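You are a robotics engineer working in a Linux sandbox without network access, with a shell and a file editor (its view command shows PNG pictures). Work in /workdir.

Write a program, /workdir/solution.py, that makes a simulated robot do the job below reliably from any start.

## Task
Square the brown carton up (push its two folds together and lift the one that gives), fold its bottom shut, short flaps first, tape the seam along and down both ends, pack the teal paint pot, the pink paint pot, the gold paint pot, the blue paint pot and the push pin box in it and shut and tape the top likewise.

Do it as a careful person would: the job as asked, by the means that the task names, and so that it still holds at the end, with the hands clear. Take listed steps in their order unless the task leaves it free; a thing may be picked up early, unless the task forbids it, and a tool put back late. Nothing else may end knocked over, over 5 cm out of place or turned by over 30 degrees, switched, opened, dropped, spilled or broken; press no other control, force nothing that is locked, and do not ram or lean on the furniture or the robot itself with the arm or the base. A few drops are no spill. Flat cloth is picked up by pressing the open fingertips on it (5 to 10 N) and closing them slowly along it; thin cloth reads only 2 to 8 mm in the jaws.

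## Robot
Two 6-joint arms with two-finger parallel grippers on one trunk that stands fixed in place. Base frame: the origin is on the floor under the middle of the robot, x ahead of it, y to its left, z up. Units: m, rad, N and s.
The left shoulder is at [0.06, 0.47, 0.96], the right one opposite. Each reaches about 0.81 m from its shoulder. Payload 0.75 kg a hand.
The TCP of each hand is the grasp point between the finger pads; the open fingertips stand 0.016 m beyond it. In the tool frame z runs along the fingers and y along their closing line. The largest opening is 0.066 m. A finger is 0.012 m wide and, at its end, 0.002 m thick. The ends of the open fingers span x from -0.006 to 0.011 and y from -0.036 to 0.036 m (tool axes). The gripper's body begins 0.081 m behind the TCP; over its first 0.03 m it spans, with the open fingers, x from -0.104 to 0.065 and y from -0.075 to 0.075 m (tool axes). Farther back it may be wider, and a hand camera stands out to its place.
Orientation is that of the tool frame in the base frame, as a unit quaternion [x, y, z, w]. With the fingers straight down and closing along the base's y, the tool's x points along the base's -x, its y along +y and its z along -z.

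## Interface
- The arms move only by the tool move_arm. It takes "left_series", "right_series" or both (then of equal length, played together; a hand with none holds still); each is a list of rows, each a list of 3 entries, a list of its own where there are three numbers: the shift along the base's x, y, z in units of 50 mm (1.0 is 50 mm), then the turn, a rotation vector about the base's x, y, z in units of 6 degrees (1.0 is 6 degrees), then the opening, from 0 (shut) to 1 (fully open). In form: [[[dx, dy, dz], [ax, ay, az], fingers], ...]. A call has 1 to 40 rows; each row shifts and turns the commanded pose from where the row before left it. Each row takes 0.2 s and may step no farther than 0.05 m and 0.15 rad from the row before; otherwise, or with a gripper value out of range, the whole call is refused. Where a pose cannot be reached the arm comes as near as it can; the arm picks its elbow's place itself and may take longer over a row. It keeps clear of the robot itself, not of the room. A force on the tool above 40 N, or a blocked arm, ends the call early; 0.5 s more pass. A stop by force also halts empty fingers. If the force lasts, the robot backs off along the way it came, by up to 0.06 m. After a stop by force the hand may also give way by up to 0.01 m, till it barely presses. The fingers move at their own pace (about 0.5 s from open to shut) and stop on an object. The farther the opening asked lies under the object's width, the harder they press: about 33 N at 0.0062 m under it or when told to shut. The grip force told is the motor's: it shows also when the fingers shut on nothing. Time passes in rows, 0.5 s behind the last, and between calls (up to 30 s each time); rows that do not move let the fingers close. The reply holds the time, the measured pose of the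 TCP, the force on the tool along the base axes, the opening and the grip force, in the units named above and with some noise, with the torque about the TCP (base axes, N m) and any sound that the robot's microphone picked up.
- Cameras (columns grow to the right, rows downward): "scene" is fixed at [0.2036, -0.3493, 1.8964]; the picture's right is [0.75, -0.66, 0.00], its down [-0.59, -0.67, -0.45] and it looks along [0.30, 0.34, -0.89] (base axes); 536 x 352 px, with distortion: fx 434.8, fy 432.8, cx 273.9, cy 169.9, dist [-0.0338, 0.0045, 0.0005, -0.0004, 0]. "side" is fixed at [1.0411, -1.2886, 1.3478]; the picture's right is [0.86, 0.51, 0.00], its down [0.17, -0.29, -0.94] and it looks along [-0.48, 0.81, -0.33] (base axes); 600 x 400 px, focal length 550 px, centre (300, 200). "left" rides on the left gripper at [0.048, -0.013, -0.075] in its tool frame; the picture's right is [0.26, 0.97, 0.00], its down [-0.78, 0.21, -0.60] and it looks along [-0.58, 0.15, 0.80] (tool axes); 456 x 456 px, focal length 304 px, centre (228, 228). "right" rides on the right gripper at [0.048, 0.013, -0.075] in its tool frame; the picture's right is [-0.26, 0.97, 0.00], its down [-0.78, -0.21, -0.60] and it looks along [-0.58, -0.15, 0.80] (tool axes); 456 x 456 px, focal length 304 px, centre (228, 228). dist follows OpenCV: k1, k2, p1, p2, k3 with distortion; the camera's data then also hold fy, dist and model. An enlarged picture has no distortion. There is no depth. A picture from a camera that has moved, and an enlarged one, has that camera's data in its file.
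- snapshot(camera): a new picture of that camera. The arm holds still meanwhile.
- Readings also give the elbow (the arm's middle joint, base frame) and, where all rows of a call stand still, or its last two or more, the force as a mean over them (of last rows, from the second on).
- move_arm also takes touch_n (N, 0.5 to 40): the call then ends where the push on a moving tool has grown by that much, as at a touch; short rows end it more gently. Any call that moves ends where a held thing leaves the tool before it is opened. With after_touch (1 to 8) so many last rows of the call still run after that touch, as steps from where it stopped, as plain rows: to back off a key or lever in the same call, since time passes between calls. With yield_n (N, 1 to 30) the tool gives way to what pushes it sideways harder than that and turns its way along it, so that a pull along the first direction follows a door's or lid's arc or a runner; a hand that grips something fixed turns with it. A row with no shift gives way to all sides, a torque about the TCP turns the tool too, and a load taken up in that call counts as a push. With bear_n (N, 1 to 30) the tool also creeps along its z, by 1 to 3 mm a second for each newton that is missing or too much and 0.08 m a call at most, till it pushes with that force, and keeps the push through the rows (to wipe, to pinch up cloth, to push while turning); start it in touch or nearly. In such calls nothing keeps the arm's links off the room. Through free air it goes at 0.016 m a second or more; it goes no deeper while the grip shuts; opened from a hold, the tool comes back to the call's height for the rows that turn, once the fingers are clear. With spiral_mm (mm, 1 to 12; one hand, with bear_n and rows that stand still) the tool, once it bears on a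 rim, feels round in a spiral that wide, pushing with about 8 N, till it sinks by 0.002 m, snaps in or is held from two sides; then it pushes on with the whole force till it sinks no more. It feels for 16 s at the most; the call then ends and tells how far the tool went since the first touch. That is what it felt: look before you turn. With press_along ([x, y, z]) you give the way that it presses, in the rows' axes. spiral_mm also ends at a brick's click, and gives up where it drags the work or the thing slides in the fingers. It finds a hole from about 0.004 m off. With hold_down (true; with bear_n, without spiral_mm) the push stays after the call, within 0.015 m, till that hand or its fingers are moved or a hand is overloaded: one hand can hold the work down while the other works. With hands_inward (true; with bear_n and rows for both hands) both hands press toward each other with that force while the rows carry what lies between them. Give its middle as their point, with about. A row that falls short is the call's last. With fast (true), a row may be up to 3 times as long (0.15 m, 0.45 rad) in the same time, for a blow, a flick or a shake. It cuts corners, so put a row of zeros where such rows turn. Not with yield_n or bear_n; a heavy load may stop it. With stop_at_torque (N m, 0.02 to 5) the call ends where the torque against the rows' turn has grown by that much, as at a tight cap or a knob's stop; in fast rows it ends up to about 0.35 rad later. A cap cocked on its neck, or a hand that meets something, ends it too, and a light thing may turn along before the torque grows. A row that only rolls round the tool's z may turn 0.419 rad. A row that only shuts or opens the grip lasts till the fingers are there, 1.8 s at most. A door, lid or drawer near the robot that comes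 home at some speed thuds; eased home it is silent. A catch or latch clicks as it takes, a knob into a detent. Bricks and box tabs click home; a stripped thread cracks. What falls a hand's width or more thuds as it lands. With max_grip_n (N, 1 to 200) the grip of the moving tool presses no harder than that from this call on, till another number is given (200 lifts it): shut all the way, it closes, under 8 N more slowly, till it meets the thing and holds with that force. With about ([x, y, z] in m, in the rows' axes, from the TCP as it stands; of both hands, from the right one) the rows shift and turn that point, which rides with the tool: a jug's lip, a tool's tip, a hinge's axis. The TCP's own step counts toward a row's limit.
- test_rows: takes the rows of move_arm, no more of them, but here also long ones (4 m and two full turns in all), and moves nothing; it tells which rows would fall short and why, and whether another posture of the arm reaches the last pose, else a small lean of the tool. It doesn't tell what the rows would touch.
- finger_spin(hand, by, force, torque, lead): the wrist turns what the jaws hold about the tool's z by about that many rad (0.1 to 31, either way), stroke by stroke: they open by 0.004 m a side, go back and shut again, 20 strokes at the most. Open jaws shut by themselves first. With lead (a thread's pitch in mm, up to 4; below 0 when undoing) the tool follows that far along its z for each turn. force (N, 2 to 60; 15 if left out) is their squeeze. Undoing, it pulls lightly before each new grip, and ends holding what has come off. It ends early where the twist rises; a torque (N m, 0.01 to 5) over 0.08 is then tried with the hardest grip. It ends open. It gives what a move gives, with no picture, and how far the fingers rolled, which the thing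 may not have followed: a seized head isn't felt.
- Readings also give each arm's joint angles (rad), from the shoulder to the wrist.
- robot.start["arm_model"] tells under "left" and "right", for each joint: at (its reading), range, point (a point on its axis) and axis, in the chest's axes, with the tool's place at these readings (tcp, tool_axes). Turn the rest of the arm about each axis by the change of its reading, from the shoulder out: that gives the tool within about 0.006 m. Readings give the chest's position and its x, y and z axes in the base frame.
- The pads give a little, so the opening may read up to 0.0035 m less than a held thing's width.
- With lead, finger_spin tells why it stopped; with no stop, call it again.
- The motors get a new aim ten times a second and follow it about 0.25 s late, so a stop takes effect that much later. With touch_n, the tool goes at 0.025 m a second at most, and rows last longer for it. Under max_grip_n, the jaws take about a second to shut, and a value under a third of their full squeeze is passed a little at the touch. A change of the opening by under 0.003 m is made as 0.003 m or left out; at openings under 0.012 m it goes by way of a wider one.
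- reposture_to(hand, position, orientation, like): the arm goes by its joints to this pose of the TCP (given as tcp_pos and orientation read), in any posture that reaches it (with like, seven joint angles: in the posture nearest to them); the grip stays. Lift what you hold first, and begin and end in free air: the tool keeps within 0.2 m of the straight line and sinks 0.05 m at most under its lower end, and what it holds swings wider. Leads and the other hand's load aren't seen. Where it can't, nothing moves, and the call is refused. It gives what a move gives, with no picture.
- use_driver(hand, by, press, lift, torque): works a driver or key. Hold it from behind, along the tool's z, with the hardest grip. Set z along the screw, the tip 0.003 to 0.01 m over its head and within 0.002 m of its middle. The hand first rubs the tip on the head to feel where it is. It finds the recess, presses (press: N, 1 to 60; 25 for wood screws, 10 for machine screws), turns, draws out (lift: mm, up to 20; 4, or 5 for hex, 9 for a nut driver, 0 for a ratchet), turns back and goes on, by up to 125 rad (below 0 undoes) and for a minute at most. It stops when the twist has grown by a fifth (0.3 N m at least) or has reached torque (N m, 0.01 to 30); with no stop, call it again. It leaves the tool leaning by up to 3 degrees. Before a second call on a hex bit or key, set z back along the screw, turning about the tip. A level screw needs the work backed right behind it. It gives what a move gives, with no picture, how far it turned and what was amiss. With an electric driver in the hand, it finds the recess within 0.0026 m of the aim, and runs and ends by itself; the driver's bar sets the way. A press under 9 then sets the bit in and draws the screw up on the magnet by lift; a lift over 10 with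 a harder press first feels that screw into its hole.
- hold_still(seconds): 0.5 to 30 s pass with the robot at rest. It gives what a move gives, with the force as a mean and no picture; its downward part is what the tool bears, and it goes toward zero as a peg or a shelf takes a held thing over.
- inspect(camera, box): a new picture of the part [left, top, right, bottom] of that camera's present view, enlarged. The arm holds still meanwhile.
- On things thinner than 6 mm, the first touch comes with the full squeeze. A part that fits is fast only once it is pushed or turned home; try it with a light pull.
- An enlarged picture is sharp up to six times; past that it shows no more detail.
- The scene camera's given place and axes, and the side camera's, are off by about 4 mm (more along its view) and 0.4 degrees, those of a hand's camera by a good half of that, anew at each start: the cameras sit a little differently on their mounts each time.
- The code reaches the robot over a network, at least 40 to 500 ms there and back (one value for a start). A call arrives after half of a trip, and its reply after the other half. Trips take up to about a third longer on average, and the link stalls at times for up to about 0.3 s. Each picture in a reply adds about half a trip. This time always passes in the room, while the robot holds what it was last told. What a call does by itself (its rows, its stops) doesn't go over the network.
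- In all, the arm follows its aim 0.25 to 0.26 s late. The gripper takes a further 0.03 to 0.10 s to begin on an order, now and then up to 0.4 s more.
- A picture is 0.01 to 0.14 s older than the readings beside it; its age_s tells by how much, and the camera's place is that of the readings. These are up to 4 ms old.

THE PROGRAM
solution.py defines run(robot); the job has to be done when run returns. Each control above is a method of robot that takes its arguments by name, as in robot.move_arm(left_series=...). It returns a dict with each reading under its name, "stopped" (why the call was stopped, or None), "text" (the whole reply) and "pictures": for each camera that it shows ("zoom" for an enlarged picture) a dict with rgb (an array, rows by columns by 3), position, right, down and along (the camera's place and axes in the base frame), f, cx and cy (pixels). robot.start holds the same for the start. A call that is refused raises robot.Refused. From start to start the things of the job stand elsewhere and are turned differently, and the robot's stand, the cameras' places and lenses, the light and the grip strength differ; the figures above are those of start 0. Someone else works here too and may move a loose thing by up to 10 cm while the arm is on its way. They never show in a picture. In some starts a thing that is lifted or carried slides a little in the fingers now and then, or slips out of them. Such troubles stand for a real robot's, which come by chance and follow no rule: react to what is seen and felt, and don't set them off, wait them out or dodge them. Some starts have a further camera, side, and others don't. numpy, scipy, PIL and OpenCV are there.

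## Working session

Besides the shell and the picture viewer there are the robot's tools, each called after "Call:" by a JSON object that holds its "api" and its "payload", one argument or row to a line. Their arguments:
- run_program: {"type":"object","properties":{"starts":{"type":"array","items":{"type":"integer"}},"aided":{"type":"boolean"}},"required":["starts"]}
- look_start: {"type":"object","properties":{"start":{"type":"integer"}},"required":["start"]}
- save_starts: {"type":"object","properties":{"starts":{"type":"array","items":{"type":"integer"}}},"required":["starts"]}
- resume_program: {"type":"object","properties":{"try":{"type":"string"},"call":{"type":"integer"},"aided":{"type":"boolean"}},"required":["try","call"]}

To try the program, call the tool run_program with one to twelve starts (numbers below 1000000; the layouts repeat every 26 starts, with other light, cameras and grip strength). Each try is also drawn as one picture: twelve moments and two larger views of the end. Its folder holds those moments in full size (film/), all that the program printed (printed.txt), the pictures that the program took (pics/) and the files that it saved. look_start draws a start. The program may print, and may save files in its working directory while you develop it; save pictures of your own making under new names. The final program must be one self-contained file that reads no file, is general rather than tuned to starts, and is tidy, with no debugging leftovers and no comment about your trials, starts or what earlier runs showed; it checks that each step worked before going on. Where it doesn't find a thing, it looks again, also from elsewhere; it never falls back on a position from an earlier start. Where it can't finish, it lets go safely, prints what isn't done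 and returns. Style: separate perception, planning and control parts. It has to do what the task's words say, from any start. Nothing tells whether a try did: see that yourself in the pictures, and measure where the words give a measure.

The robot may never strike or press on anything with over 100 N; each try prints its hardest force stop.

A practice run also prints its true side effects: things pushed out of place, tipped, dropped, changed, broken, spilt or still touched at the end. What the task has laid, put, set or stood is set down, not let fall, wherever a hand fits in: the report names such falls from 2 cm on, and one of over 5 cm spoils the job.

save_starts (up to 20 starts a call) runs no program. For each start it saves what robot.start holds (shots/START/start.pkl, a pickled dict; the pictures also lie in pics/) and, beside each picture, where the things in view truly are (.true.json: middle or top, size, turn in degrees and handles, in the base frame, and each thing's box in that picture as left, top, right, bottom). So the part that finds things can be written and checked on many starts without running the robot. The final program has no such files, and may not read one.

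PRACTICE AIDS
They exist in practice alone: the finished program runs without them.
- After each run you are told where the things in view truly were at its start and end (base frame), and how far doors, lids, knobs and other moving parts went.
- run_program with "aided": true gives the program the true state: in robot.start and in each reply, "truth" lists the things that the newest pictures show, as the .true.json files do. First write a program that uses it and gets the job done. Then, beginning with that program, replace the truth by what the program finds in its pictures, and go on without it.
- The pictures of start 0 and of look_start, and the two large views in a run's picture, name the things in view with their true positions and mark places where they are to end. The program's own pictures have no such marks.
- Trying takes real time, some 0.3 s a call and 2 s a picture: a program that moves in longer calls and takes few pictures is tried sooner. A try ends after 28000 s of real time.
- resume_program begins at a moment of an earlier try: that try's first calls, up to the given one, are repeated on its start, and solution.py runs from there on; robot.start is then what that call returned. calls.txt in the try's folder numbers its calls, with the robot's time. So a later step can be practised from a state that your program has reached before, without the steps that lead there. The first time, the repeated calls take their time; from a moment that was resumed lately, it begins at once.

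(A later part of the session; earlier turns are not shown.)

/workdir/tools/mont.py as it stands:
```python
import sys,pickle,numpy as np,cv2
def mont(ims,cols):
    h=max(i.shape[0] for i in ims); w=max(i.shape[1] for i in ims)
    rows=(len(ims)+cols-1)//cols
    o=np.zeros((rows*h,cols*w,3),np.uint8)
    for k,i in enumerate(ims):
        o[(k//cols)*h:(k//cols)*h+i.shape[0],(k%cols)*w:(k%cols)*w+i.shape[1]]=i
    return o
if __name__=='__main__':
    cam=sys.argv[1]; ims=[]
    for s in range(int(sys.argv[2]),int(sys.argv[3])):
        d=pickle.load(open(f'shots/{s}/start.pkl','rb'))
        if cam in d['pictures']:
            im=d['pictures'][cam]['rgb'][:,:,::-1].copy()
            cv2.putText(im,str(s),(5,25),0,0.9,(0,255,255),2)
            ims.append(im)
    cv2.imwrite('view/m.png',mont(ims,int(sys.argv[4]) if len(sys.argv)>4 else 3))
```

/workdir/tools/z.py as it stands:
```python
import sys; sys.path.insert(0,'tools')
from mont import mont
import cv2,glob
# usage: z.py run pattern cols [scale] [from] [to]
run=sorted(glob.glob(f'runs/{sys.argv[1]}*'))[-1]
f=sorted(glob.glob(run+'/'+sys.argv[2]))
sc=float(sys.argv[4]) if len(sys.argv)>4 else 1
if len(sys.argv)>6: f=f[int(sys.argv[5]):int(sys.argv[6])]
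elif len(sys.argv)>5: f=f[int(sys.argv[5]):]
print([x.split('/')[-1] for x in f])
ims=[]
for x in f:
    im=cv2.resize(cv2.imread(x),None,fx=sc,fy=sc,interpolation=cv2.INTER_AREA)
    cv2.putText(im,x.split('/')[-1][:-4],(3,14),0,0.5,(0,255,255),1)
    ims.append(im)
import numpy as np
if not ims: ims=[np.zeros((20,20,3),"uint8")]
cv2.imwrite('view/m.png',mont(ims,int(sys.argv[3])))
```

```bash
cd /workdir; for n in 33 34 35 36; do echo "--- e$n"; cat dev/e$n.py; done; for r in 064 066; do echo "=== $r"; tail -n 6 runs/${r}_start20/solution.py | head -3;  cut -c1-190 runs/${r}_start20/log.txt; done
```

```text
--- e33
def run(robot):
    b=Bot(robot); h='right'; D=[]
    p=A([.42,-.3,1.05]); R=tool(-Z+ex*.3,y=ey)
    b.goq(h,p,R,1,branch=1)
    q0=[q for q in ik(h,p,R) if q[4]>0][0]
    print('q0',q0)
    def to(q,rest=0):
        P,Q=fk(h,q); b.play({h:b.path(h,[(P,Q,1)],.03,.1)+[(P,Q,1)]*rest},quiet=True)
        r=b.last; pf,Rf=fk(h,b.q[h])
        print(((q-q0)*1e3).round(0),'err',((b.q[h]-q)*1e3).round(0),'fk-read',((pf-b.p[h])*1e3).round(1),np.degrees(logR(Rf@b.R[h].T)).round(1),'F',b.F[h],r[h+'_wrist_torque'])
    for a in (.1,.2,.19,.18,.17,.16,.15,.14,.12,.1,.05,0,.01,.02,.03,.04,.05,.06,.08,.1):
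        to(q0+a*A([1,-1,1,1,1,1]))
    to(q0+.1*A([1,-1,1,1,1,1]),10); to(q0+.1*A([1,-1,1,1,1,1]),20)
    to(q0); to(q0,10); to(q0,20)
--- e34
def rep(g,tag):
    b=g.b; r=rollerat(g)
    print(f'  #{b.n} {tag} r',(r*1e3).round(0),'cmd',(g.u*1e3).round(0),'F',(b.F['right']@g.B).round(0),'w',round(b.w['right']*1e3,1),'q',np.degrees(b.q['right'][3:5]).round(0)); return r
def mv(g,tag,psi,l=None,z=None,dl=0,dz=0,v=.008):
    if l is not None: g.u[0]=l
    if z is not None: g.u[2]=z
    g.u+=[dl,0,dz]
    g.to((g.u[0],g.u[2],psi,g.u[1]),v=v,quiet=True); r=rep(g,tag); g.u[1]-=.7*(r[1]-g.w0); return r
def run(robot):
    b=Bot(robot,('058',193,20))
    g=Gun(b); g.w0=.003; p,R=b.cmd['right']; G=R@b.hold[1].T; g.u=(p+G@(ROLLER-b.hold[0])-g.c)@g.B; rep(g,'start')
    mv(g,'wall',0,l=.121-.03,dz=.012); r=mv(g,'wall',0,l=.121-.045); g.look(.1)
    l0=r[0]
    while r[0]>l0-.018 and r[2]<.025:
        r=mv(g,'up',-2,dz=.012 if r[2]<-.015 else .005)
    g.look(.1); g.look(.05,cam='scene')
    r=mv(g,'down',-2,z=.012-.012); r=mv(g,'down',-2,z=.012-.022)
    g.look(.1)
    for i in range(8):
        if r[0]>.05: r=mv(g,'top',-4,dl=-.012)
    g.look(.1); g.look(.05,cam='scene'); b.angles()
--- e35
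def rep(g,tag):
    b=g.b; r=rollerat(g)
    print(f'  #{b.n} {tag} r',(r*1e3).round(0),'cmd',(g.u*1e3).round(0),'F',(b.F['right']@g.B).round(0),'w',round(b.w['right']*1e3,1),'q',np.degrees(b.q['right'][3:5]).round(0)); return r
def mv(g,tag,psi,l=None,z=None,dl=0,dz=0,v=.008):
    if l is not None: g.u[0]=l
    if z is not None: g.u[2]=z
    g.u+=[dl,0,dz]
    g.to((g.u[0],g.u[2],psi,g.u[1]),v=v,quiet=True); r=rep(g,tag); g.u[1]-=.7*(r[1]-g.w0); return r
def run(robot):
    b=Bot(robot,('062',213,20))
    g=Gun(b); g.w0=.003; p,R=b.cmd['right']; G=R@b.hold[1].T; g.u=(p+G@(ROLLER-b.hold[0])-g.c)@g.B; rep(g,'start')
    R=tool(-Z*.72-g.W*.6+g.L*.3,x=-g.W); p=b.cmd['left'][0]
    b.go('left',(p+Z*.07,),(p+Z*.07+g.W*.1,)); b.snap('side'); b.angles(); s=g.c+g.W*.062+g.L*.0
    b.goq('left',tip(s+Z*.04,R),R,0,branch=1); b.go('left',(tip(s-Z*.03,R),),v=.01); g.look(0,r=.16); b.angles()
    psi=lambda l: np.interp(l,[-.1,-.05,.04],[-45,-30,-5])
    r=rep(g,'top')
    for i in range(25):
        if r[2]<-.002 or r[0]<-.125: break
        r=mv(g,'top',psi(r[0]),dl=-.015 if r[0]>-.075 else -.006)
        if i==5: g.look(-.05,r=.14)
    g.look(-.08,r=.14); g.look(-.05,cam='scene',r=.16); b.angles()
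--- e36
def rep(g,tag):
    b=g.b; r=rollerat(g)
    print(f'  #{b.n} {tag} r',(r*1e3).round(0),'cmd',(g.u*1e3).round(0),'F',(b.F['right']@g.B).round(0),'w',round(b.w['right']*1e3,1),'q',np.degrees(b.q['right'][3:5]).round(0)); return r
def mv(g,tag,psi,l=None,z=None,dl=0,dz=0,v=.008):
    if l is not None: g.u[0]=l
    if z is not None: g.u[2]=z
    g.u+=[dl,0,dz]
    g.to((g.u[0],g.u[2],psi,g.u[1]),v=v,quiet=True); r=rep(g,tag); g.u[1]-=.7*(r[1]-g.w0); return r
def run(robot):
    b=Bot(robot,('063',233,20))
    g=Gun(b); g.w0=.005; p,R=b.cmd['right']; G=R@b.hold[1].T; g.u=(p+G@(ROLLER-b.hold[0])-g.c)@g.B; rep(g,'start')
    r=mv(g,'edge',-66,l=-.108,z=.004); g.look(-.1,-.02)
    for l in (-.1,-.09,-.08,-.07): r=mv(g,'press',-68,l=l,dz=-.002)
    g.look(-.1,-.02)
    for i in range(10):
        if r[2]<-.042: break
        r=mv(g,'wall',-68,dz=-.01)
    g.look(-.1,-.04)
    for psi in (-58,-48,-40,-33,-26):
        r=mv(g,'cut',psi,dz=.002); g.look(-.1,-.04)
    for i in range(3): r=mv(g,'off',psi,dl=-.04)
    g.look(-.1,-.04); g.look(-.05,cam='scene',r=.2); b.angles()
=== 064
        r=mv(g,'wall',-52,dz=-.012)
    g.look(-.1,-.04)
    for psi in (-45,-38,-30,-22):
   inhand [-43.8 -11.8 -18. ] [  6.3 -41.   -6.7] roller [339.8  33.2 912.4] axis [-0.565 -0.825 -0.001] gx [ 0.53 -0.36 -0.76]
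  #234 start r [-117.    9.   -2.] cmd [-117.   11.    2.] F [ 1. -1. -2.] w 19.4 q [-61.  62.]
  #235 edge r [-119.    6.  -27.] cmd [-125.   11.  -20.] F [  8. -11.  -5.] w 19.4 q [-71.  68.]
    roller [-121.    9.  -24.] axis [-0.01 -1.    0.  ] psi -52 hold [-41. -14. -17.] [  5. -41.  -6.] carton [0. 0.] -34.0
  #237 press r [-108.    4.  -39.] cmd [-105.    8.  -20.] F [-9. 14. -5.] w 19.4 q [-72.  66.]
  #238 press r [-102.    3.  -38.] cmd [-95.   7. -20.] F [-10.  12.  -6.] w 19.4 q [-72.  65.]
    roller [-117.    2.  -48.] axis [-0.04 -1.   -0.  ] psi -47 hold [-42. -13. -18.] [  5. -40.  -0.] carton [0. 0.] -34.0
  #240 wall r [-101.    3.  -45.] cmd [-95.   7. -32.] F [-6.  8. -3.] w 19.4 q [-73.  64.]
  #241 wall r [-101.    3.  -51.] cmd [-95.   6. -44.] F [-6.  6. -2.] w 19.4 q [-74.  64.]
  #242 wall r [-101.    3.  -59.] cmd [-95.   6. -56.] F [-3.  2. -1.] w 19.4 q [-75.  63.]
    roller [-118.    2.  -69.] axis [-0.03 -1.   -0.02] psi -46 hold [-42. -11. -18.] [  6. -40.  -1.] carton [ 1. -1.] -34.0
  #244 cut r [-105.    2.  -70.] cmd [-95.   5. -56.] F [-9. 10. -5.] w 19.4 q [-71.  59.]
    roller [-122.   -0.  -79.] axis [-0.04 -1.   -0.  ] psi -41 hold [-43. -12. -18.] [  5. -39.  -1.] carton [ 1. -0.] -34.0
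  #246 cut r [-113.    3.  -68.] cmd [-95.   5. -56.] F [-9. 10. -4.] w 19.4 q [-65.  54.]
    roller [-131.   -1.  -77.] axis [-0.02 -1.    0.02] psi -33 hold [-45.  -9. -18.] [  6. -39.  -1.] carton [2. 0.] -34.0
  #248 cut r [-123.    4.  -63.] cmd [-95.   4. -56.] F [-10.  10.  -1.] w 19.4 q [-58.  48.]
    roller [-142.   -2.  -73.] axis [-0.03 -1.    0.02] psi -24 hold [-48.  -9. -18.] [  6. -38.  -1.] carton [ 3. -1.] -34.0
  #250 cut r [-131.    5.  -57.] cmd [-95.   3. -56.] F [-11.   8.   1.] w 19.4 q [-48.  43.]
    roller [-151.   -4.  -65.] axis [ 0.01 -1.    0.03] psi -16 hold [-50.  -8. -18.] [  7. -38.  -2.] carton [4. 0.] -34.0
  #252 off r [-139.   -8.  -63.] cmd [-145.    1.  -56.] F [  6. -10.  -5.] w 19.4 q [-50.  49.]
   TXT ['heard: snap']
  #253 off r [-168.   -0.  -63.] cmd [-175.    7.  -56.] F [  5. -11.  -5.] w 19.4 q [-50.  52.]
    roller [-188.   -7.  -70.] axis [-0.06 -1.    0.05] psi -18 hold [-49.  -9. -18.] [  6. -38.  -1.] carton [4. 0.] -33.0
    roller [-188.   -7.  -70.] axis [-0.06 -1.    0.05] psi -18 hold [-49.  -9. -18.] [  6. -38.  -1.] carton [4. 0.] -33.0
   ANG bB=90.2 bT=0.7 bW=92.5 fB=90.2 lB=89.9 lW=87.5 rB=89.9 rW=87.5 [0.435, -0.042, 0.906] -33.0
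=== 066
        r=mv(g,'wall',-68,dz=-.01)
    g.look(-.1,-.04)
    for psi in (-58,-48,-40,-33,-26):
   inhand [-43.8 -11.8 -18. ] [  6.3 -41.   -6.7] roller [339.8  33.2 912.4] axis [-0.565 -0.825 -0.001] gx [ 0.53 -0.36 -0.76]
  #234 start r [-117.    9.   -2.] cmd [-117.   11.    2.] F [ 1. -1. -2.] w 19.4 q [-61.  62.]
  #235 edge r [-105.    8.   -5.] cmd [-108.   11.    4.] F [  9. -10.  -4.] w 19.2 q [-80.  73.]
    roller [-118.    7.  -13.] axis [-0.04 -1.   -0.04] psi -61 hold [-40. -16. -19.] [  5. -40.  -1.] carton [0. 0.] -34.0
  #237 press r [-104.    8.   -6.] cmd [-100.    9.    2.] F [-5.  4. -2.] w 19.4 q [-82.  73.]
  #238 press r [-102.    5.  -20.] cmd [-90.   7.   0.] F [-12.  13.  -7.] w 19.4 q [-83.  72.]
  #239 press r [-100.    5.  -21.] cmd [-80.   7.  -2.] F [-12.  13.  -6.] w 19.4 q [-83.  71.]
   TXT ['heard: rip']
  #240 press r [-98.   6. -23.] cmd [-70.   6.  -4.] F [-14.  11.  -5.] w 19.4 q [-84.  70.]
    roller [-114.   -0.  -34.] axis [-0.03 -1.   -0.03] psi -62 hold [-39. -16. -18.] [  3. -38.   1.] carton [4. 1.] -33.0
  #242 wall r [-97.   6. -26.] cmd [-70.   6. -14.] F [-11.   7.  -4.] w 19.4 q [-85.  70.]
   TXT ['heard: rip']
  #243 wall r [-97.   6. -30.] cmd [-70.   5. -24.] F [-7.  2. -2.] w 19.4 q [-85.  70.]
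  #244 wall r [-96.   6. -36.] cmd [-70.   5. -34.] F [-7. -0. -1.] w 19.4 q [-86.  70.]
  #245 wall r [-96.   5. -46.] cmd [-70.   4. -44.] F [-7.  2. -1.] w 19.4 q [-86.  70.]
    roller [-112.   -2.  -59.] axis [-0.03 -1.   -0.05] psi -60 hold [-40. -15. -18.] [  4. -38.   1.] carton [ 5. -0.] -33.0
  #247 cut r [-94.   3. -59.] cmd [-70.   4. -42.] F [-11.  11.  -7.] w 19.4 q [-80.  64.]
    roller [-112.   -5.  -71.] axis [-0.05 -1.   -0.02] psi -52 hold [-41. -13. -18.] [  4. -37.   1.] carton [ 5. -0.] -33.0
   TXT ['heard: snap']
  #249 cut r [-94.   4. -58.] cmd [-70.   6. -40.] F [-11.  11.  -6.] w 19.4 q [-72.  58.]
    roller [-113.   -4.  -69.] axis [-0.06 -1.    0.  ] psi -42 hold [-43. -11. -18.] [  4. -38.   1.] carton [ 5. -0.] -33.0
  #251 cut r [-98.   7. -50.] cmd [-70.   7. -38.] F [-11.  10.  -2.] w 19.4 q [-65.  54.]
    roller [-119.   -3.  -61.] axis [-0.07 -1.    0.02] psi -34 hold [-45. -10. -18.] [  4. -37.   1.] carton [ 5. -0.] -33.0
  #253 cut r [-101.    7.  -44.] cmd [-70.   5. -36.] F [-11.  10.  -1.] w 19.4 q [-58.  49.]
    roller [-123.   -4.  -53.] axis [-0.05 -1.    0.03] psi -27 hold [-47.  -9. -18.] [  5. -37.  -0.] carton [ 5. -0.] -33.0
  #255 cut r [-105.    6.  -39.] cmd [-70.   4. -34.] F [-11.   9.   0.] w 19.4 q [-50.  45.]
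    roller [-125.   -4.  -48.] axis [-0.05 -1.    0.04] psi -20 hold [-49.  -8. -17.] [  5. -37.  -1.] carton [ 5. -0.] -33.0
  #257 off r [-106.   -5.  -41.] cmd [-110.    3.  -34.] F [ 4. -9. -5.] w 19.4 q [-50.  50.]
  #258 off r [-145.    2.  -41.] cmd [-150.   10.  -34.] F [  5. -12.  -6.] w 19.4 q [-50.  55.]
  #259 off r [-185.    6.  -40.] cmd [-190.   12.  -34.] F [  7. -12.  -6.] w 19.4 q [-50.  60.]
    roller [-205.   -3.  -47.] axis [-0.09 -0.99  0.05] psi -21 hold [-48. -10. -19.] [  5. -37.  -0.] carton [6. 0.] -33.0
    roller [-205.   -3.  -47.] axis [-0.09 -0.99  0.05] psi -21 hold [-48. -10. -19.] [  5. -37.  -0.] carton [6. 0.] -33.0
   ANG bB=90.1 bT=1.1 bW=92.5 fB=90.2 lB=89.9 lW=87.5 rB=89.9 rW=87.5 [0.437, -0.043, 0.906] -33.0
```

```bash
cd /workdir; for r in 058 062 063; do echo "=== $r"; cut -c1-170 runs/${r}_start20/log.txt | grep -v "^   q" | tail -45; done; ls runs/064_start20/pics | tail -5; sed -n '/^def run/,$p' runs/058_start20/solution.py
```

```text
=== 058
#189 r p 605 -194 1138 e 1 -3 -10 | -1 2 -1 F -13 -6 -10 w 19.6
#190 r p 626 -141 1063 e -1 -5 -11 | -1 1 -1 F -13 -7 -8 w 19.6
   inhand [-57.3 -11.9 -17.6] [  2.6 -42.1  -6. ] roller [ 575.3 -122.3  867.2] axis [-0.737 -0.675  0.038] gx [-0.06  0.01 -1.  ]
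   ANG bB=90.3 bT=7.5 bW=92.5 fB=90.3 lB=90.0 lT=-0.6 lW=87.5 rB=90.0 rW=87.5 [0.438, -0.034, 0.906] -33.0
#192 r p 614 -127 1063 e -2 2 -10 | -1 1 -1 F -15 -7 -9 w 19.4
#193 r p 618 -125 1058 e -1 -0 -6 | -1 1 -1 F -6 -3 -4 w 19.4
    roller [131.  -5. -49.] axis [ 0.01 -1.    0.05] psi 9 hold [-61. -13. -16.] [  4. -41.  -6.] carton [0. 0.] -33.0
  #195 s -50 r [122.  -6. -66.] bt 9 F [14. 15. -1.] w 19.6 q [30. 57.]
  #196 s -50 r [122.  -4. -52.] bt 11 F [ -2. -10.  -9.] w 19.6 q [30. 59.]
  #197 s -35 r [121.   0. -29.] bt 7 F [ -5. -16. -10.] w 19.6 q [28. 63.]
  #198 s -20 r [121.   2. -16.] bt 5 F [ -6. -16. -12.] w 19.6 q [27. 66.]
    roller [124.  -4. -19.] axis [ 0.02 -1.    0.05] psi 7 hold [-60. -13. -16.] [  5. -41.  -7.] carton [0. 0.] -33.0
  #200 s -5 r [121.   1.  -6.] bt 5 F [ -3. -11. -10.] w 19.6 q [27. 69.]
  #201 s 5 r [121.   1.  -7.] bt 12 F [ 5.  3. -2.] w 19.6 q [26. 69.]
  #202 s 12 r [120.   0. -20.] bt 24 F [15. 18.  1.] w 19.6 q [25. 65.]
   TXT ['heard: rip']
  #203 s 20 r [116.  -1. -26.] bt 29 F [14. 16.  1.] w 19.8 q [24. 60.]
    roller [123.  -9. -29.] axis [ 0.05 -1.    0.06] psi 3 hold [-60. -12. -17.] [  7. -41. -10.] carton [0. 0.] -33.0
  #205 s 35 r [114.  -4. -27.] bt 35 F [16. 16. -0.] w 19.9 q [20. 56.]
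  #206 s 50 r [107.  -6. -28.] bt 35 F [17. 14. -1.] w 20.9 q [15. 54.]
  #207 s 65 r [ 97.  -1. -28.] bt 35 F [17. 15. -1.] w 22.8 q [12. 52.]
    roller [123. -10. -28.] axis [ 0.   -1.    0.09] psi -12 hold [-58. -12. -17.] [  4. -40. -14.] carton [0. 0.] -33.0
#209 l p 450 102 960 e 6 -6 -5 | 1 0 1 F 8 -8 0 w 65.9
#210 l p 474 24 962 e 3 -3 -4 | 3 1 -1 F -11 9 -2 w 0.0
#211 l p 477 20 916 e 5 -7 15 | 1 0 -0 F 2 -0 9 w 0.0
   ANG bB=85.7 bT=1.8 bW=92.5 fB=47.5 lB=89.2 rB=97.7 rT=-0.0 rW=87.5 [0.438, 0.092, 0.906] -45.0
  #212 s 80 r [ 28.   9. -26.] bt 23 F [ 7. 16.  2.] w 19.6 q [10. 51.]
  #213 s 100 r [ 27.   4. -25.] bt 22 F [ 7. 14. -0.] w 19.6 q [ 7. 49.]
  #214 s 120 r [ 24.  -3. -25.] bt 32 F [ 9. 13. -0.] w 19.6 q [ 2. 48.]
  #215 s 140 r [  6.  -2. -24.] bt 35 F [ 8.  7. -2.] w 19.8 q [-15.  47.]
    roller [ 14.  -6. -19.] axis [ 0.02 -1.    0.09] psi -18 hold [-53. -11. -17.] [  7. -42. -10.] carton [-61. 131.] -61.0
   TXT ['heard: snap']
  #217 s 160 r [-15.  -1. -11.] bt 35 F [  8. -10.  -5.] w 20.7 q [-30.  50.]
  #218 s 180 r [-85.   8. -12.] bt 15 F [ 3. -9. -6.] w 18.8 q [-40.  53.]
  #219 s 200 r [-89.   8.  -5.] bt 5 F [ 1.  2. -1.] w 18.8 q [-49.  56.]
  #220 s 220 r [-97.  -4. -12.] bt 2 F [ 5. -8. -6.] w 18.6 q [-58.  61.]
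  #221 s 235 r [-109.   -1.  -15.] bt 1 F [  7. -11.  -5.] w 18.6 q [-64.  66.]
    roller [-120.  -11.   -6.] axis [-0.01 -1.    0.07] psi -49 hold [-45. -15. -20.] [  5. -40.  -5.] carton [-57. 135.] -65.0
  #223 s 245 r [-102.    1.  -13.] bt -1 F [  7. -12.  -6.] w 18.6 q [-65.  66.]
  #224 s 255 r [-100.    1.  -10.] bt -6 F [-1.  2. -6.] w 18.6 q [-65.  67.]
  #225 s 270 r [-101.    1.  -14.] bt -6 F [-6.  9. -2.] w 18.6 q [-66.  66.]
    roller [-114.   -9.   -9.] axis [-0.01 -1.    0.07] psi -51 hold [-47. -13. -20.] [  5. -40.  -5.] carton [-57. 135.] -65.0
  #227 s 285 r [-101.    1.  -27.] bt -5 F [-4.  7. -2.] w 18.6 q [-67.  65.]
  #228 s 300 r [-101.    0.  -38.] bt -1 F [-2.  3. -1.] w 18.6 q [-68.  64.]
    roller [-117.   -9.  -35.] axis [-0.01 -1.    0.05] psi -49 hold [-46. -13. -20.] [  5. -40.  -4.] carton [-57. 135.] -65.0
=== 062
   inhand [-61.  -13.1 -16.3] [  4.2 -40.6  -6. ] roller [ 545.6 -109.6  865.4] axis [-0.535 -0.844  0.048] gx [-0.16  0.04 -0.99]
  #194 start r [131.  -5. -49.] cmd [134.  -0. -44.] F [-4. -5. -3.] w 19.4 q [31. 63.]
  #195 wall r [117. -13. -52.] cmd [ 91.  -0. -32.] F [12. 13. -2.] w 19.6 q [21. 48.]
   TXT ['heard: rip']
  #196 wall r [115.  -9. -48.] cmd [ 76.  11. -32.] F [ 3. -7. -9.] w 19.8 q [18. 47.]
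    roller [124. -13. -47.] axis [ 0.05 -1.    0.05] psi -5 hold [-58. -10. -17.] [  9. -41. -11.] carton [0. 0.] -33.0
   TXT ['heard: rip']
  #198 up r [115.   1. -30.] cmd [ 76.  19. -20.] F [  0. -14.  -9.] w 19.8 q [14. 49.]
   TXT ['heard: rip']
  #199 up r [114.   4. -17.] cmd [76. 20. -8.] F [  0. -15. -11.] w 19.8 q [14. 52.]
  #200 up r [114.   4.  -4.] cmd [76. 20.  4.] F [ -0. -13.  -8.] w 19.8 q [13. 54.]
   TXT ['heard: rip']
  #201 up r [102.  11.   8.] cmd [76. 19.  9.] F [ -1. -10.  -4.] w 19.8 q [13. 55.]
  #202 up r [78. 16.  9.] cmd [76. 13. 14.] F [ 5. 15.  6.] w 19.8 q [14. 56.]
    roller [84. 17. 11.] axis [ 0.03 -1.    0.  ] psi -4 hold [-58. -12. -17.] [  6. -41.  -9.] carton [0. 0.] -33.0
    roller [86. 18. 11.] axis [-0.01 -1.    0.  ] psi -5 hold [-58. -12. -17.] [  4. -41.  -9.] carton [0. 0.] -33.0
   TXT ['heard: rip']
  #205 down r [76. 12.  9.] cmd [76.  4.  0.] F [ 4. 10. 10.] w 19.6 q [15. 51.]
  #206 down r [76.  9.  9.] cmd [ 76.  -3. -10.] F [ 3. 10. 11.] w 19.6 q [16. 48.]
    roller [81. 10. 11.] axis [ 0.02 -1.   -0.05] psi -4 hold [-58. -11. -17.] [  6. -41.  -8.] carton [1. 1.] -33.0
  #208 top r [74.  1.  8.] cmd [ 64.  -7. -10.] F [ 4.  9. 11.] w 19.6 q [13. 45.]
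  #209 top r [69.  1.  8.] cmd [ 52.  -6. -10.] F [ 5.  6. 12.] w 19.6 q [11. 45.]
   TXT ['heard: rip']
  #210 top r [56.  3.  7.] cmd [ 40.  -4. -10.] F [ 5.  7. 12.] w 19.6 q [10. 44.]
   TXT ['heard: rip']
  #211 top r [43.  3.  7.] cmd [ 28.  -4. -10.] F [ 3.  7. 11.] w 19.6 q [ 8. 43.]
    roller [45.  2. 12.] axis [ 0.03 -1.   -0.04] psi -7 hold [-56. -10. -17.] [  7. -41.  -9.] carton [0. 1.] -33.0
    roller [45.  2. 12.] axis [ 0.03 -1.   -0.04] psi -7 hold [-56. -10. -17.] [  7. -41.  -9.] carton [0. 1.] -33.0
   ANG bB=90.3 bT=8.2 bW=92.5 fB=90.3 lB=90.0 lT=-0.5 lW=87.5 rB=90.0 [0.439, -0.033, 0.906] -33.0
=== 063
   inhand [-55.9  -9.8 -17.1] [  7.1 -41.1  -8.5] roller [477.2 -57.1 925.6] axis [-0.518 -0.855 -0.037] gx [ 0.12 -0.03 -0.99]
  #214 start r [45.  1. 12.] cmd [30. -6. -6.] F [ 4.  7. 12.] w 19.6 q [ 8. 43.]
#215 l p 450 103 957 e 6 -5 -8 | 2 0 1 F 8 -7 0 w 65.9
   ANG bB=90.3 bT=2.8 bW=92.5 fB=90.3 lB=90.0 lT=-0.5 lW=87.5 rB=90.0 [0.433, -0.037, 0.906] -34.0
#217 l p 475 26 963 e 1 -4 -3 | 3 1 -1 F -11 8 -1 w 0.0
#218 l p 477 22 922 e 3 -8 26 | 0 0 -1 F -1 3 17 w 0.0
    roller [37. -6. 11.] axis [-0.02 -1.    0.  ] psi -6 hold [-56. -10. -17.] [  5. -39.  -7.] carton [-3. -9.] -34.0
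   ANG bB=90.3 bT=0.9 bW=92.5 fB=90.3 lB=90.0 lT=-0.5 lW=87.5 rW=87.5 [0.431, -0.039, 0.906] -34.0
  #219 top r [39.  0. 11.] cmd [30. -6. -6.] F [ 2.  3. 10.] w 19.6 q [ 8. 43.]
   TXT ['heard: rip']
  #220 top r [29.  1. 10.] cmd [15. -6. -6.] F [ 3.  7. 10.] w 19.4 q [ 1. 43.]
   TXT ['heard: rip']
  #221 top r [15.  1.  9.] cmd [-0. -5. -6.] F [3. 6. 9.] w 19.4 q [-6. 42.]
   TXT ['heard: rip']
  #222 top r [-1.  2.  8.] cmd [-15.  -3.  -6.] F [2. 5. 9.] w 19.4 q [-16.  42.]
   TXT ['heard: rip']
  #223 top r [-19.   1.   7.] cmd [-30.  -3.  -6.] F [1. 2. 6.] w 19.4 q [-26.  43.]
   TXT ['heard: rip']
  #224 top r [-34.  -0.   5.] cmd [-45.  -1.  -6.] F [ 1. -1.  4.] w 19.4 q [-36.  46.]
  #225 top r [-45.   0.   5.] cmd [-60.   1.  -6.] F [ 3. -8.  1.] w 19.4 q [-44.  49.]
    roller [-52.  -1.  11.] axis [-0.03 -1.    0.  ] psi -27 hold [-48. -10. -17.] [  7. -40.  -7.] carton [ -3. -10.] -34.0
   TXT ['heard: rip']
  #227 top r [-60.   2.   4.] cmd [-75.   3.  -6.] F [ 3. -9.  1.] w 19.4 q [-48.  52.]
   TXT ['heard: rip']
  #228 top r [-77.   2.   3.] cmd [-90.   3.  -6.] F [ 4. -8.  0.] w 19.4 q [-54.  56.]
   TXT ['heard: rip']
  #229 top r [-83.   3.   3.] cmd [-96.   4.  -6.] F [ 6. -8. -1.] w 19.4 q [-59.  59.]
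  #230 top r [-88.   4.   3.] cmd [-102.    4.   -6.] F [  6. -10.   0.] w 19.4 q [-61.  61.]
  #231 top r [-104.    3.   -3.] cmd [-108.    4.   -6.] F [ 3. -9. -6.] w 19.4 q [-61.  62.]
    roller [-119.    2.   -1.] axis [-0.02 -1.   -0.  ] psi -40 hold [-46.  -7. -18.] [  7. -40.  -6.] carton [ -2. -10.] -34.0
    roller [-119.    2.   -2.] axis [-0.02 -1.   -0.  ] psi -40 hold [-47.  -7. -18.] [  7. -40.  -6.] carton [ -2. -10.] -34.0
   ANG bB=90.3 bT=0.4 bW=92.6 fB=90.3 lB=90.0 lW=87.4 rB=90.0 rW=87.4 [0.432, -0.04, 0.906] -34.0
318_zoom.png
321_zoom.json
321_zoom.png
322_zoom.json
322_zoom.png
def run(robot):
    b=Bot(robot,('057',178,20))
    b.TT['red tape gun']={'centre': [0.442, -0.421, 0.769],'yaw':10}
    pickgun3(b,42); g=Gun(b)
    b.goq('right',*g.pose(.17,.04,5,-.06),0,branch=1); g.to((.15,-.03,8),v=.012)
    g=Gun(b); b.angles(); g.e=A([0,0,.018])
    for i in range(2):
        g.to((.135,-.05,8)); r=rollerat(g); g.e=g.e-g.W*r[1]-Z*(r[2]+.05)
    g.look(.1)
    psi=lambda s: np.interp(s,[0,.06,.12,.2,.24],[8,0,-5,-35,-52])
    stroke(g,[-.05,-.05,-.035,-.02,-.005,.005,.012,.02,.035,.05,.065],psi,look=(-.02,.02,.065))
    R=tool(-Z*.72-g.W*.6+g.L*.3,x=-g.W); p=b.cmd['left'][0]
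    b.go('left',(p+Z*.07,),(p+Z*.07+g.W*.1,)); s=g.c+g.W*.06+g.L*.0
    b.goq('left',tip(s+Z*.04,R),R,0,branch=1); b.go('left',(tip(s-Z*.025,R),),v=.01); b.angles()
    stroke(g,[.08,.1,.12,.14,.16,.18,.2,.22,.235,.245,.255,.27,.285,.30],psi,look=(.14,.235,.27,.30))
```

```bash
cd /workdir; python3 tools/z.py 064 'pics/*zoom.png' 4 0.66; cp view/m.png view/m1.png; python3 tools/z.py 062 'pics/*zoom.png' 4 0.66; ls view | head -30
```

```text
['300_zoom.png', '303_zoom.png', '306_zoom.png', '310_zoom.png', '312_zoom.png', '314_zoom.png', '316_zoom.png', '318_zoom.png', '321_zoom.png', '322_zoom.png']
['260_zoom.png', '266_zoom.png', '267_zoom.png', '270_zoom.png', '275_zoom.png', '276_zoom.png']
cal.pkl
calviews.pkl
layouts.png
m.png
m1.png
worlds.pkl
```

View /workdir/view/m1.png

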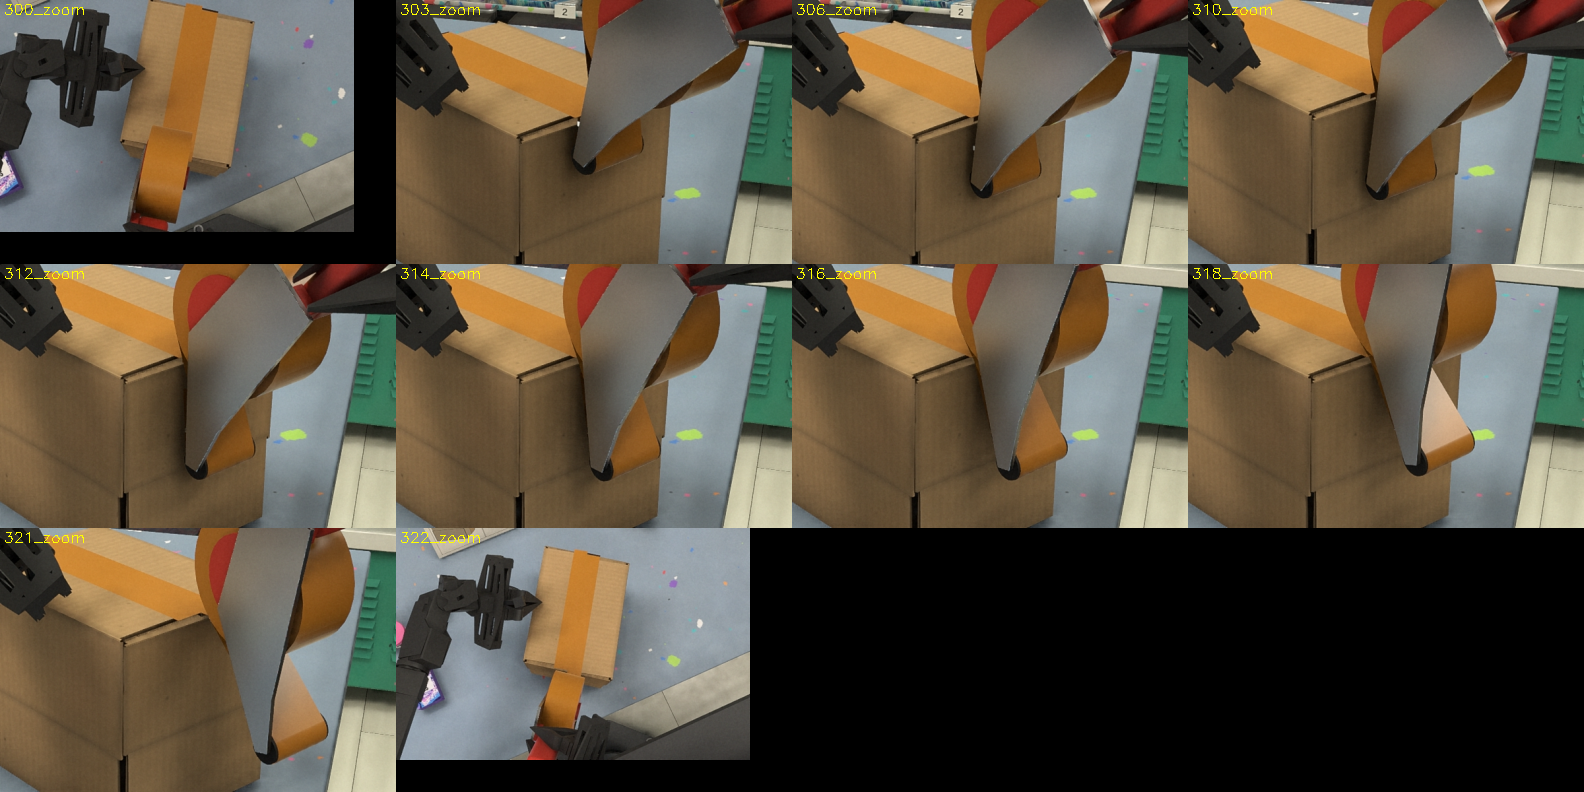

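View /workdir/view/m.png

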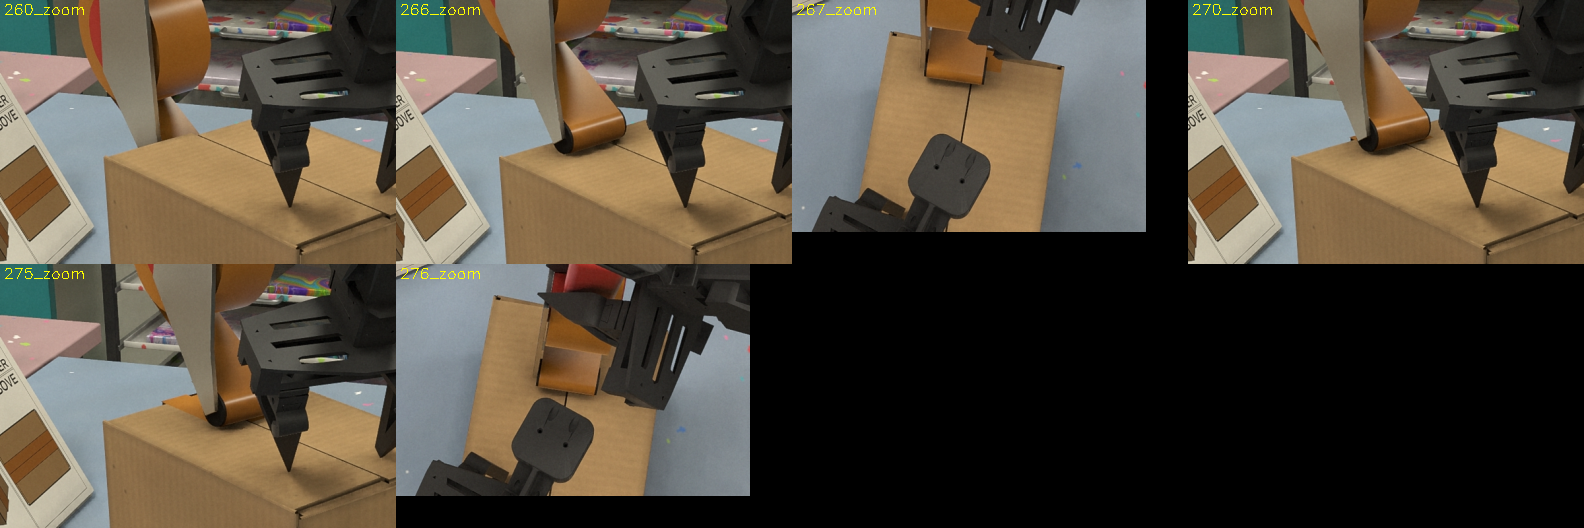

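```bash
cd /workdir; ls runs/066_start20/pics | grep png | tr '\n' ' '; ls runs/066_start20/film runs/067*/pics runs/068*/pics runs/069*/pics| grep -v json | tr '\n' ' '; python3 tools/z.py 066 'pics/*zoom.png' 4 0.66;  sed -n '/^def run/,$p' runs/067_start20/solution.py
```

```text
301_zoom.png 302_scene.png 304_zoom.png 309_zoom.png 314_zoom.png 316_zoom.png 318_zoom.png 320_zoom.png 322_zoom.png 324_zoom.png 329_zoom.png 330_zoom.png runs/066_start20/film: 00_476s.png 01_476s.png 02_477s.png 03_477s.png 04_477s.png 05_477s.png 06_504s.png 07_504s.png 08_504s.png 09_504s.png 10_509s.png 11_509s.png  runs/067_start14/pics: 000_left.png 000_right.png 000_scene.png 000_side.png 005_zoom.png 008_left.png 012_left.png 016_left.png 019_left.png 022_left.png 026_left.png 030_left.png 033_left.png 035_left.png 039_left.png 043_left.png 046_left.png 050_left.png 052_left.png 056_left.png 059_left.png 062_left.png 064_left.png 068_left.png 071_left.png 075_left.png 079_left.png 081_left.png 085_left.png 087_left.png 091_left.png 096_left.png 100_left.png 102_left.png 106_left.png 111_right.png 113_right.png 117_right.png 119_right.png 122_right.png 124_right.png 127_right.png 130_right.png 133_right.png 138_right.png 140_right.png 143_right.png 146_right.png 150_right.png 155_right.png 157_right.png 160_right.png 163_right.png 165_right.png 167_right.png 170_right.png 172_right.png 175_right.png 177_right.png 180_right.png 184_right.png 187_right.png 189_right.png 191_right.png 195_right.png  runs/067_start15/pics: 000_left.png 000_right.png 000_scene.png 000_side.png 005_zoom.png 008_left.png 012_left.png 016_left.png 019_left.png 022_left.png 026_left.png 030_left.png 033_left.png 035_left.png 039_left.png 043_left.png 046_left.png 050_left.png 052_left.png 056_left.png 059_left.png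 062_left.png 064_left.png 068_left.png 071_left.png 075_left.png 079_left.png 081_left.png 085_left.png 087_left.png 091_left.png 096_left.png 100_left.png 102_left.png 106_left.png 111_right.png 113_right.png 117_right.png 119_right.png 122_right.png 124_right.png 127_right.png 130_right.png 133_right.png 138_right.png 140_right.png 143_right.png 146_right.png 150_right.png 155_right.png 157_right.png 160_right.png 163_right.png 165_right.png 167_right.png 170_right.png 172_right.png 175_right.png 177_right.png 180_right.png 184_right.png 187_right.png 189_right.png 191_right.png 195_right.png  runs/067_start20/pics: 000_left.png 000_right.png 000_scene.png 000_side.png 005_zoom.png 008_left.png 012_left.png 016_left.png 019_left.png 022_left.png 026_left.png 030_left.png 033_left.png 035_left.png 039_left.png 043_left.png 046_left.png 050_left.png 052_left.png 056_left.png 059_left.png 062_left.png 064_left.png 068_left.png 071_left.png 075_left.png 079_left.png 081_left.png 085_left.png 087_left.png 091_left.png 096_left.png 100_left.png 102_left.png 106_left.png 111_right.png 113_right.png 117_right.png 119_right.png 122_right.png 124_right.png 127_right.png 130_right.png 133_right.png 138_right.png 140_right.png 143_right.png 146_right.png 150_right.png 155_right.png 157_right.png 160_right.png 163_right.png 165_right.png 167_right.png 170_right.png 172_right.png 175_right.png 177_right.png 180_right.png 184_right.png 187_right.png 189_right.png 191_right.png 195_right.png  runs/068_start20/pics: 000_left.png 000_right.png 000_scene.png 000_side.png 007_zoom.png 008_scene.png 011_right.png 012_zoom.png 019_right.png 020_zoom.png 027_left.png 028_zoom.png 033_left.png 034_zoom.png  runs/069_start14/pics: 000_left.png 000_right.png 000_scene.png 000_side.png  runs/069_start20/pics: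 000_left.png 000_right.png 000_scene.png 000_side.png ['301_zoom.png', '304_zoom.png', '309_zoom.png', '314_zoom.png', '316_zoom.png', '318_zoom.png', '320_zoom.png', '322_zoom.png', '324_zoom.png', '329_zoom.png', '330_zoom.png']
def run(robot):
    st=robot.start; rng=np.random.default_rng(1); D=[]
    t=[x for x in st['truth'] if x['name']=='brown carton']
    t=t[0] if t else {'centre':[.43,.025,.742],'yaw':-90}
    C=flat_carton(*t['centre'][:2],rad(t['yaw']),.74); mid=C.pose.p
    boxes=[DECK,Box.between('table',Pose(),(.2,-.7,.6),(.9,.7,.80)),Box.between('leaf',Pose(),(.62,-.2,.7),(.9,.35,1.02))]
    q={h:joints_from_reading(h,st[h+'_joint angles']) for h in HANDS}
    aim={h:tool_pose(h,q[h]) for h in HANDS}
    last={}
    def go(h,goal):
        o='left' if h=='right' else 'right'
        way=Route(Room(h,.066,boxes,arm_balls(o,q[o],.066)),q[h],goal).find()
        ps=[]
        for a,b in zip(way,way[1:]): ps+=[tool_pose(h,x) for x in np.linspace(a,b,int(np.abs(a-b).max()/.06)+2)[1:]]
        ps=through([aim[h]]+ps,.045,.14)[1:]; ps+=[ps[-1]]*2
        for k in range(0,len(ps),40):
            rows=[]
            for p in ps[k:k+40]:
                g=aim[h].gap_to(p); rows.append([(g[:3]/.05).tolist(),(g[3:]/rad(6)).tolist(),1.0]); aim[h]=p
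            r=robot.move_arm(**{h+'_series':rows})
            if r['stopped'] or any('out of' in k for k in r): print('STOP',r['text']); raise SystemExit
        last['d']=np.sign(way[-1]-way[-2]); q[h]=goal; return r
    park={'left':joints_for('left',Pose((.3,.6,1.05),tool_axes(-UP,EY))),'right':joints_for('right',Pose((.3,-.6,1.05),tool_axes(-UP,EY)))}
    for h in HANDS: go(h,park[h])
    D.append(('scene',robot.inspect(camera='scene',box=[0,0,536,352])['pictures']['zoom']))
    for h in HANDS:
        P=st['pictures'][h]; cam=Pose(P['position'],np.c_[P['right'],P['down'],P['along']])
        mount=Pose(st[h+'_tcp_pos'],Rotation.from_quat(st[h+'_orientation']).as_matrix()).inverse()@cam
        n=0
        while n<30:
            z=unit(-UP+level(rng.normal(size=3))*.55); R=tool_axes(z,rng.normal(size=3))
            c=Pose(mid-z*rng.uniform(.33,.42),R@turn((-.33,0,0)))
            T=c@mount.inverse(); g=joints_for(h,T)
            if g is None or joint_margin(g)<.05 or Room(h,.066,boxes).clearance(g)<.04: continue
            r=go(h,g); n+=1
            P=robot.snapshot(camera=h)['pictures'][h]
            D.append((h,P,{k:v for k,v in r.items() if k.startswith(h)},g,last['d']))
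        go(h,park[h])
    pickle.dump((t,D),open('calib.pkl','wb'))
```

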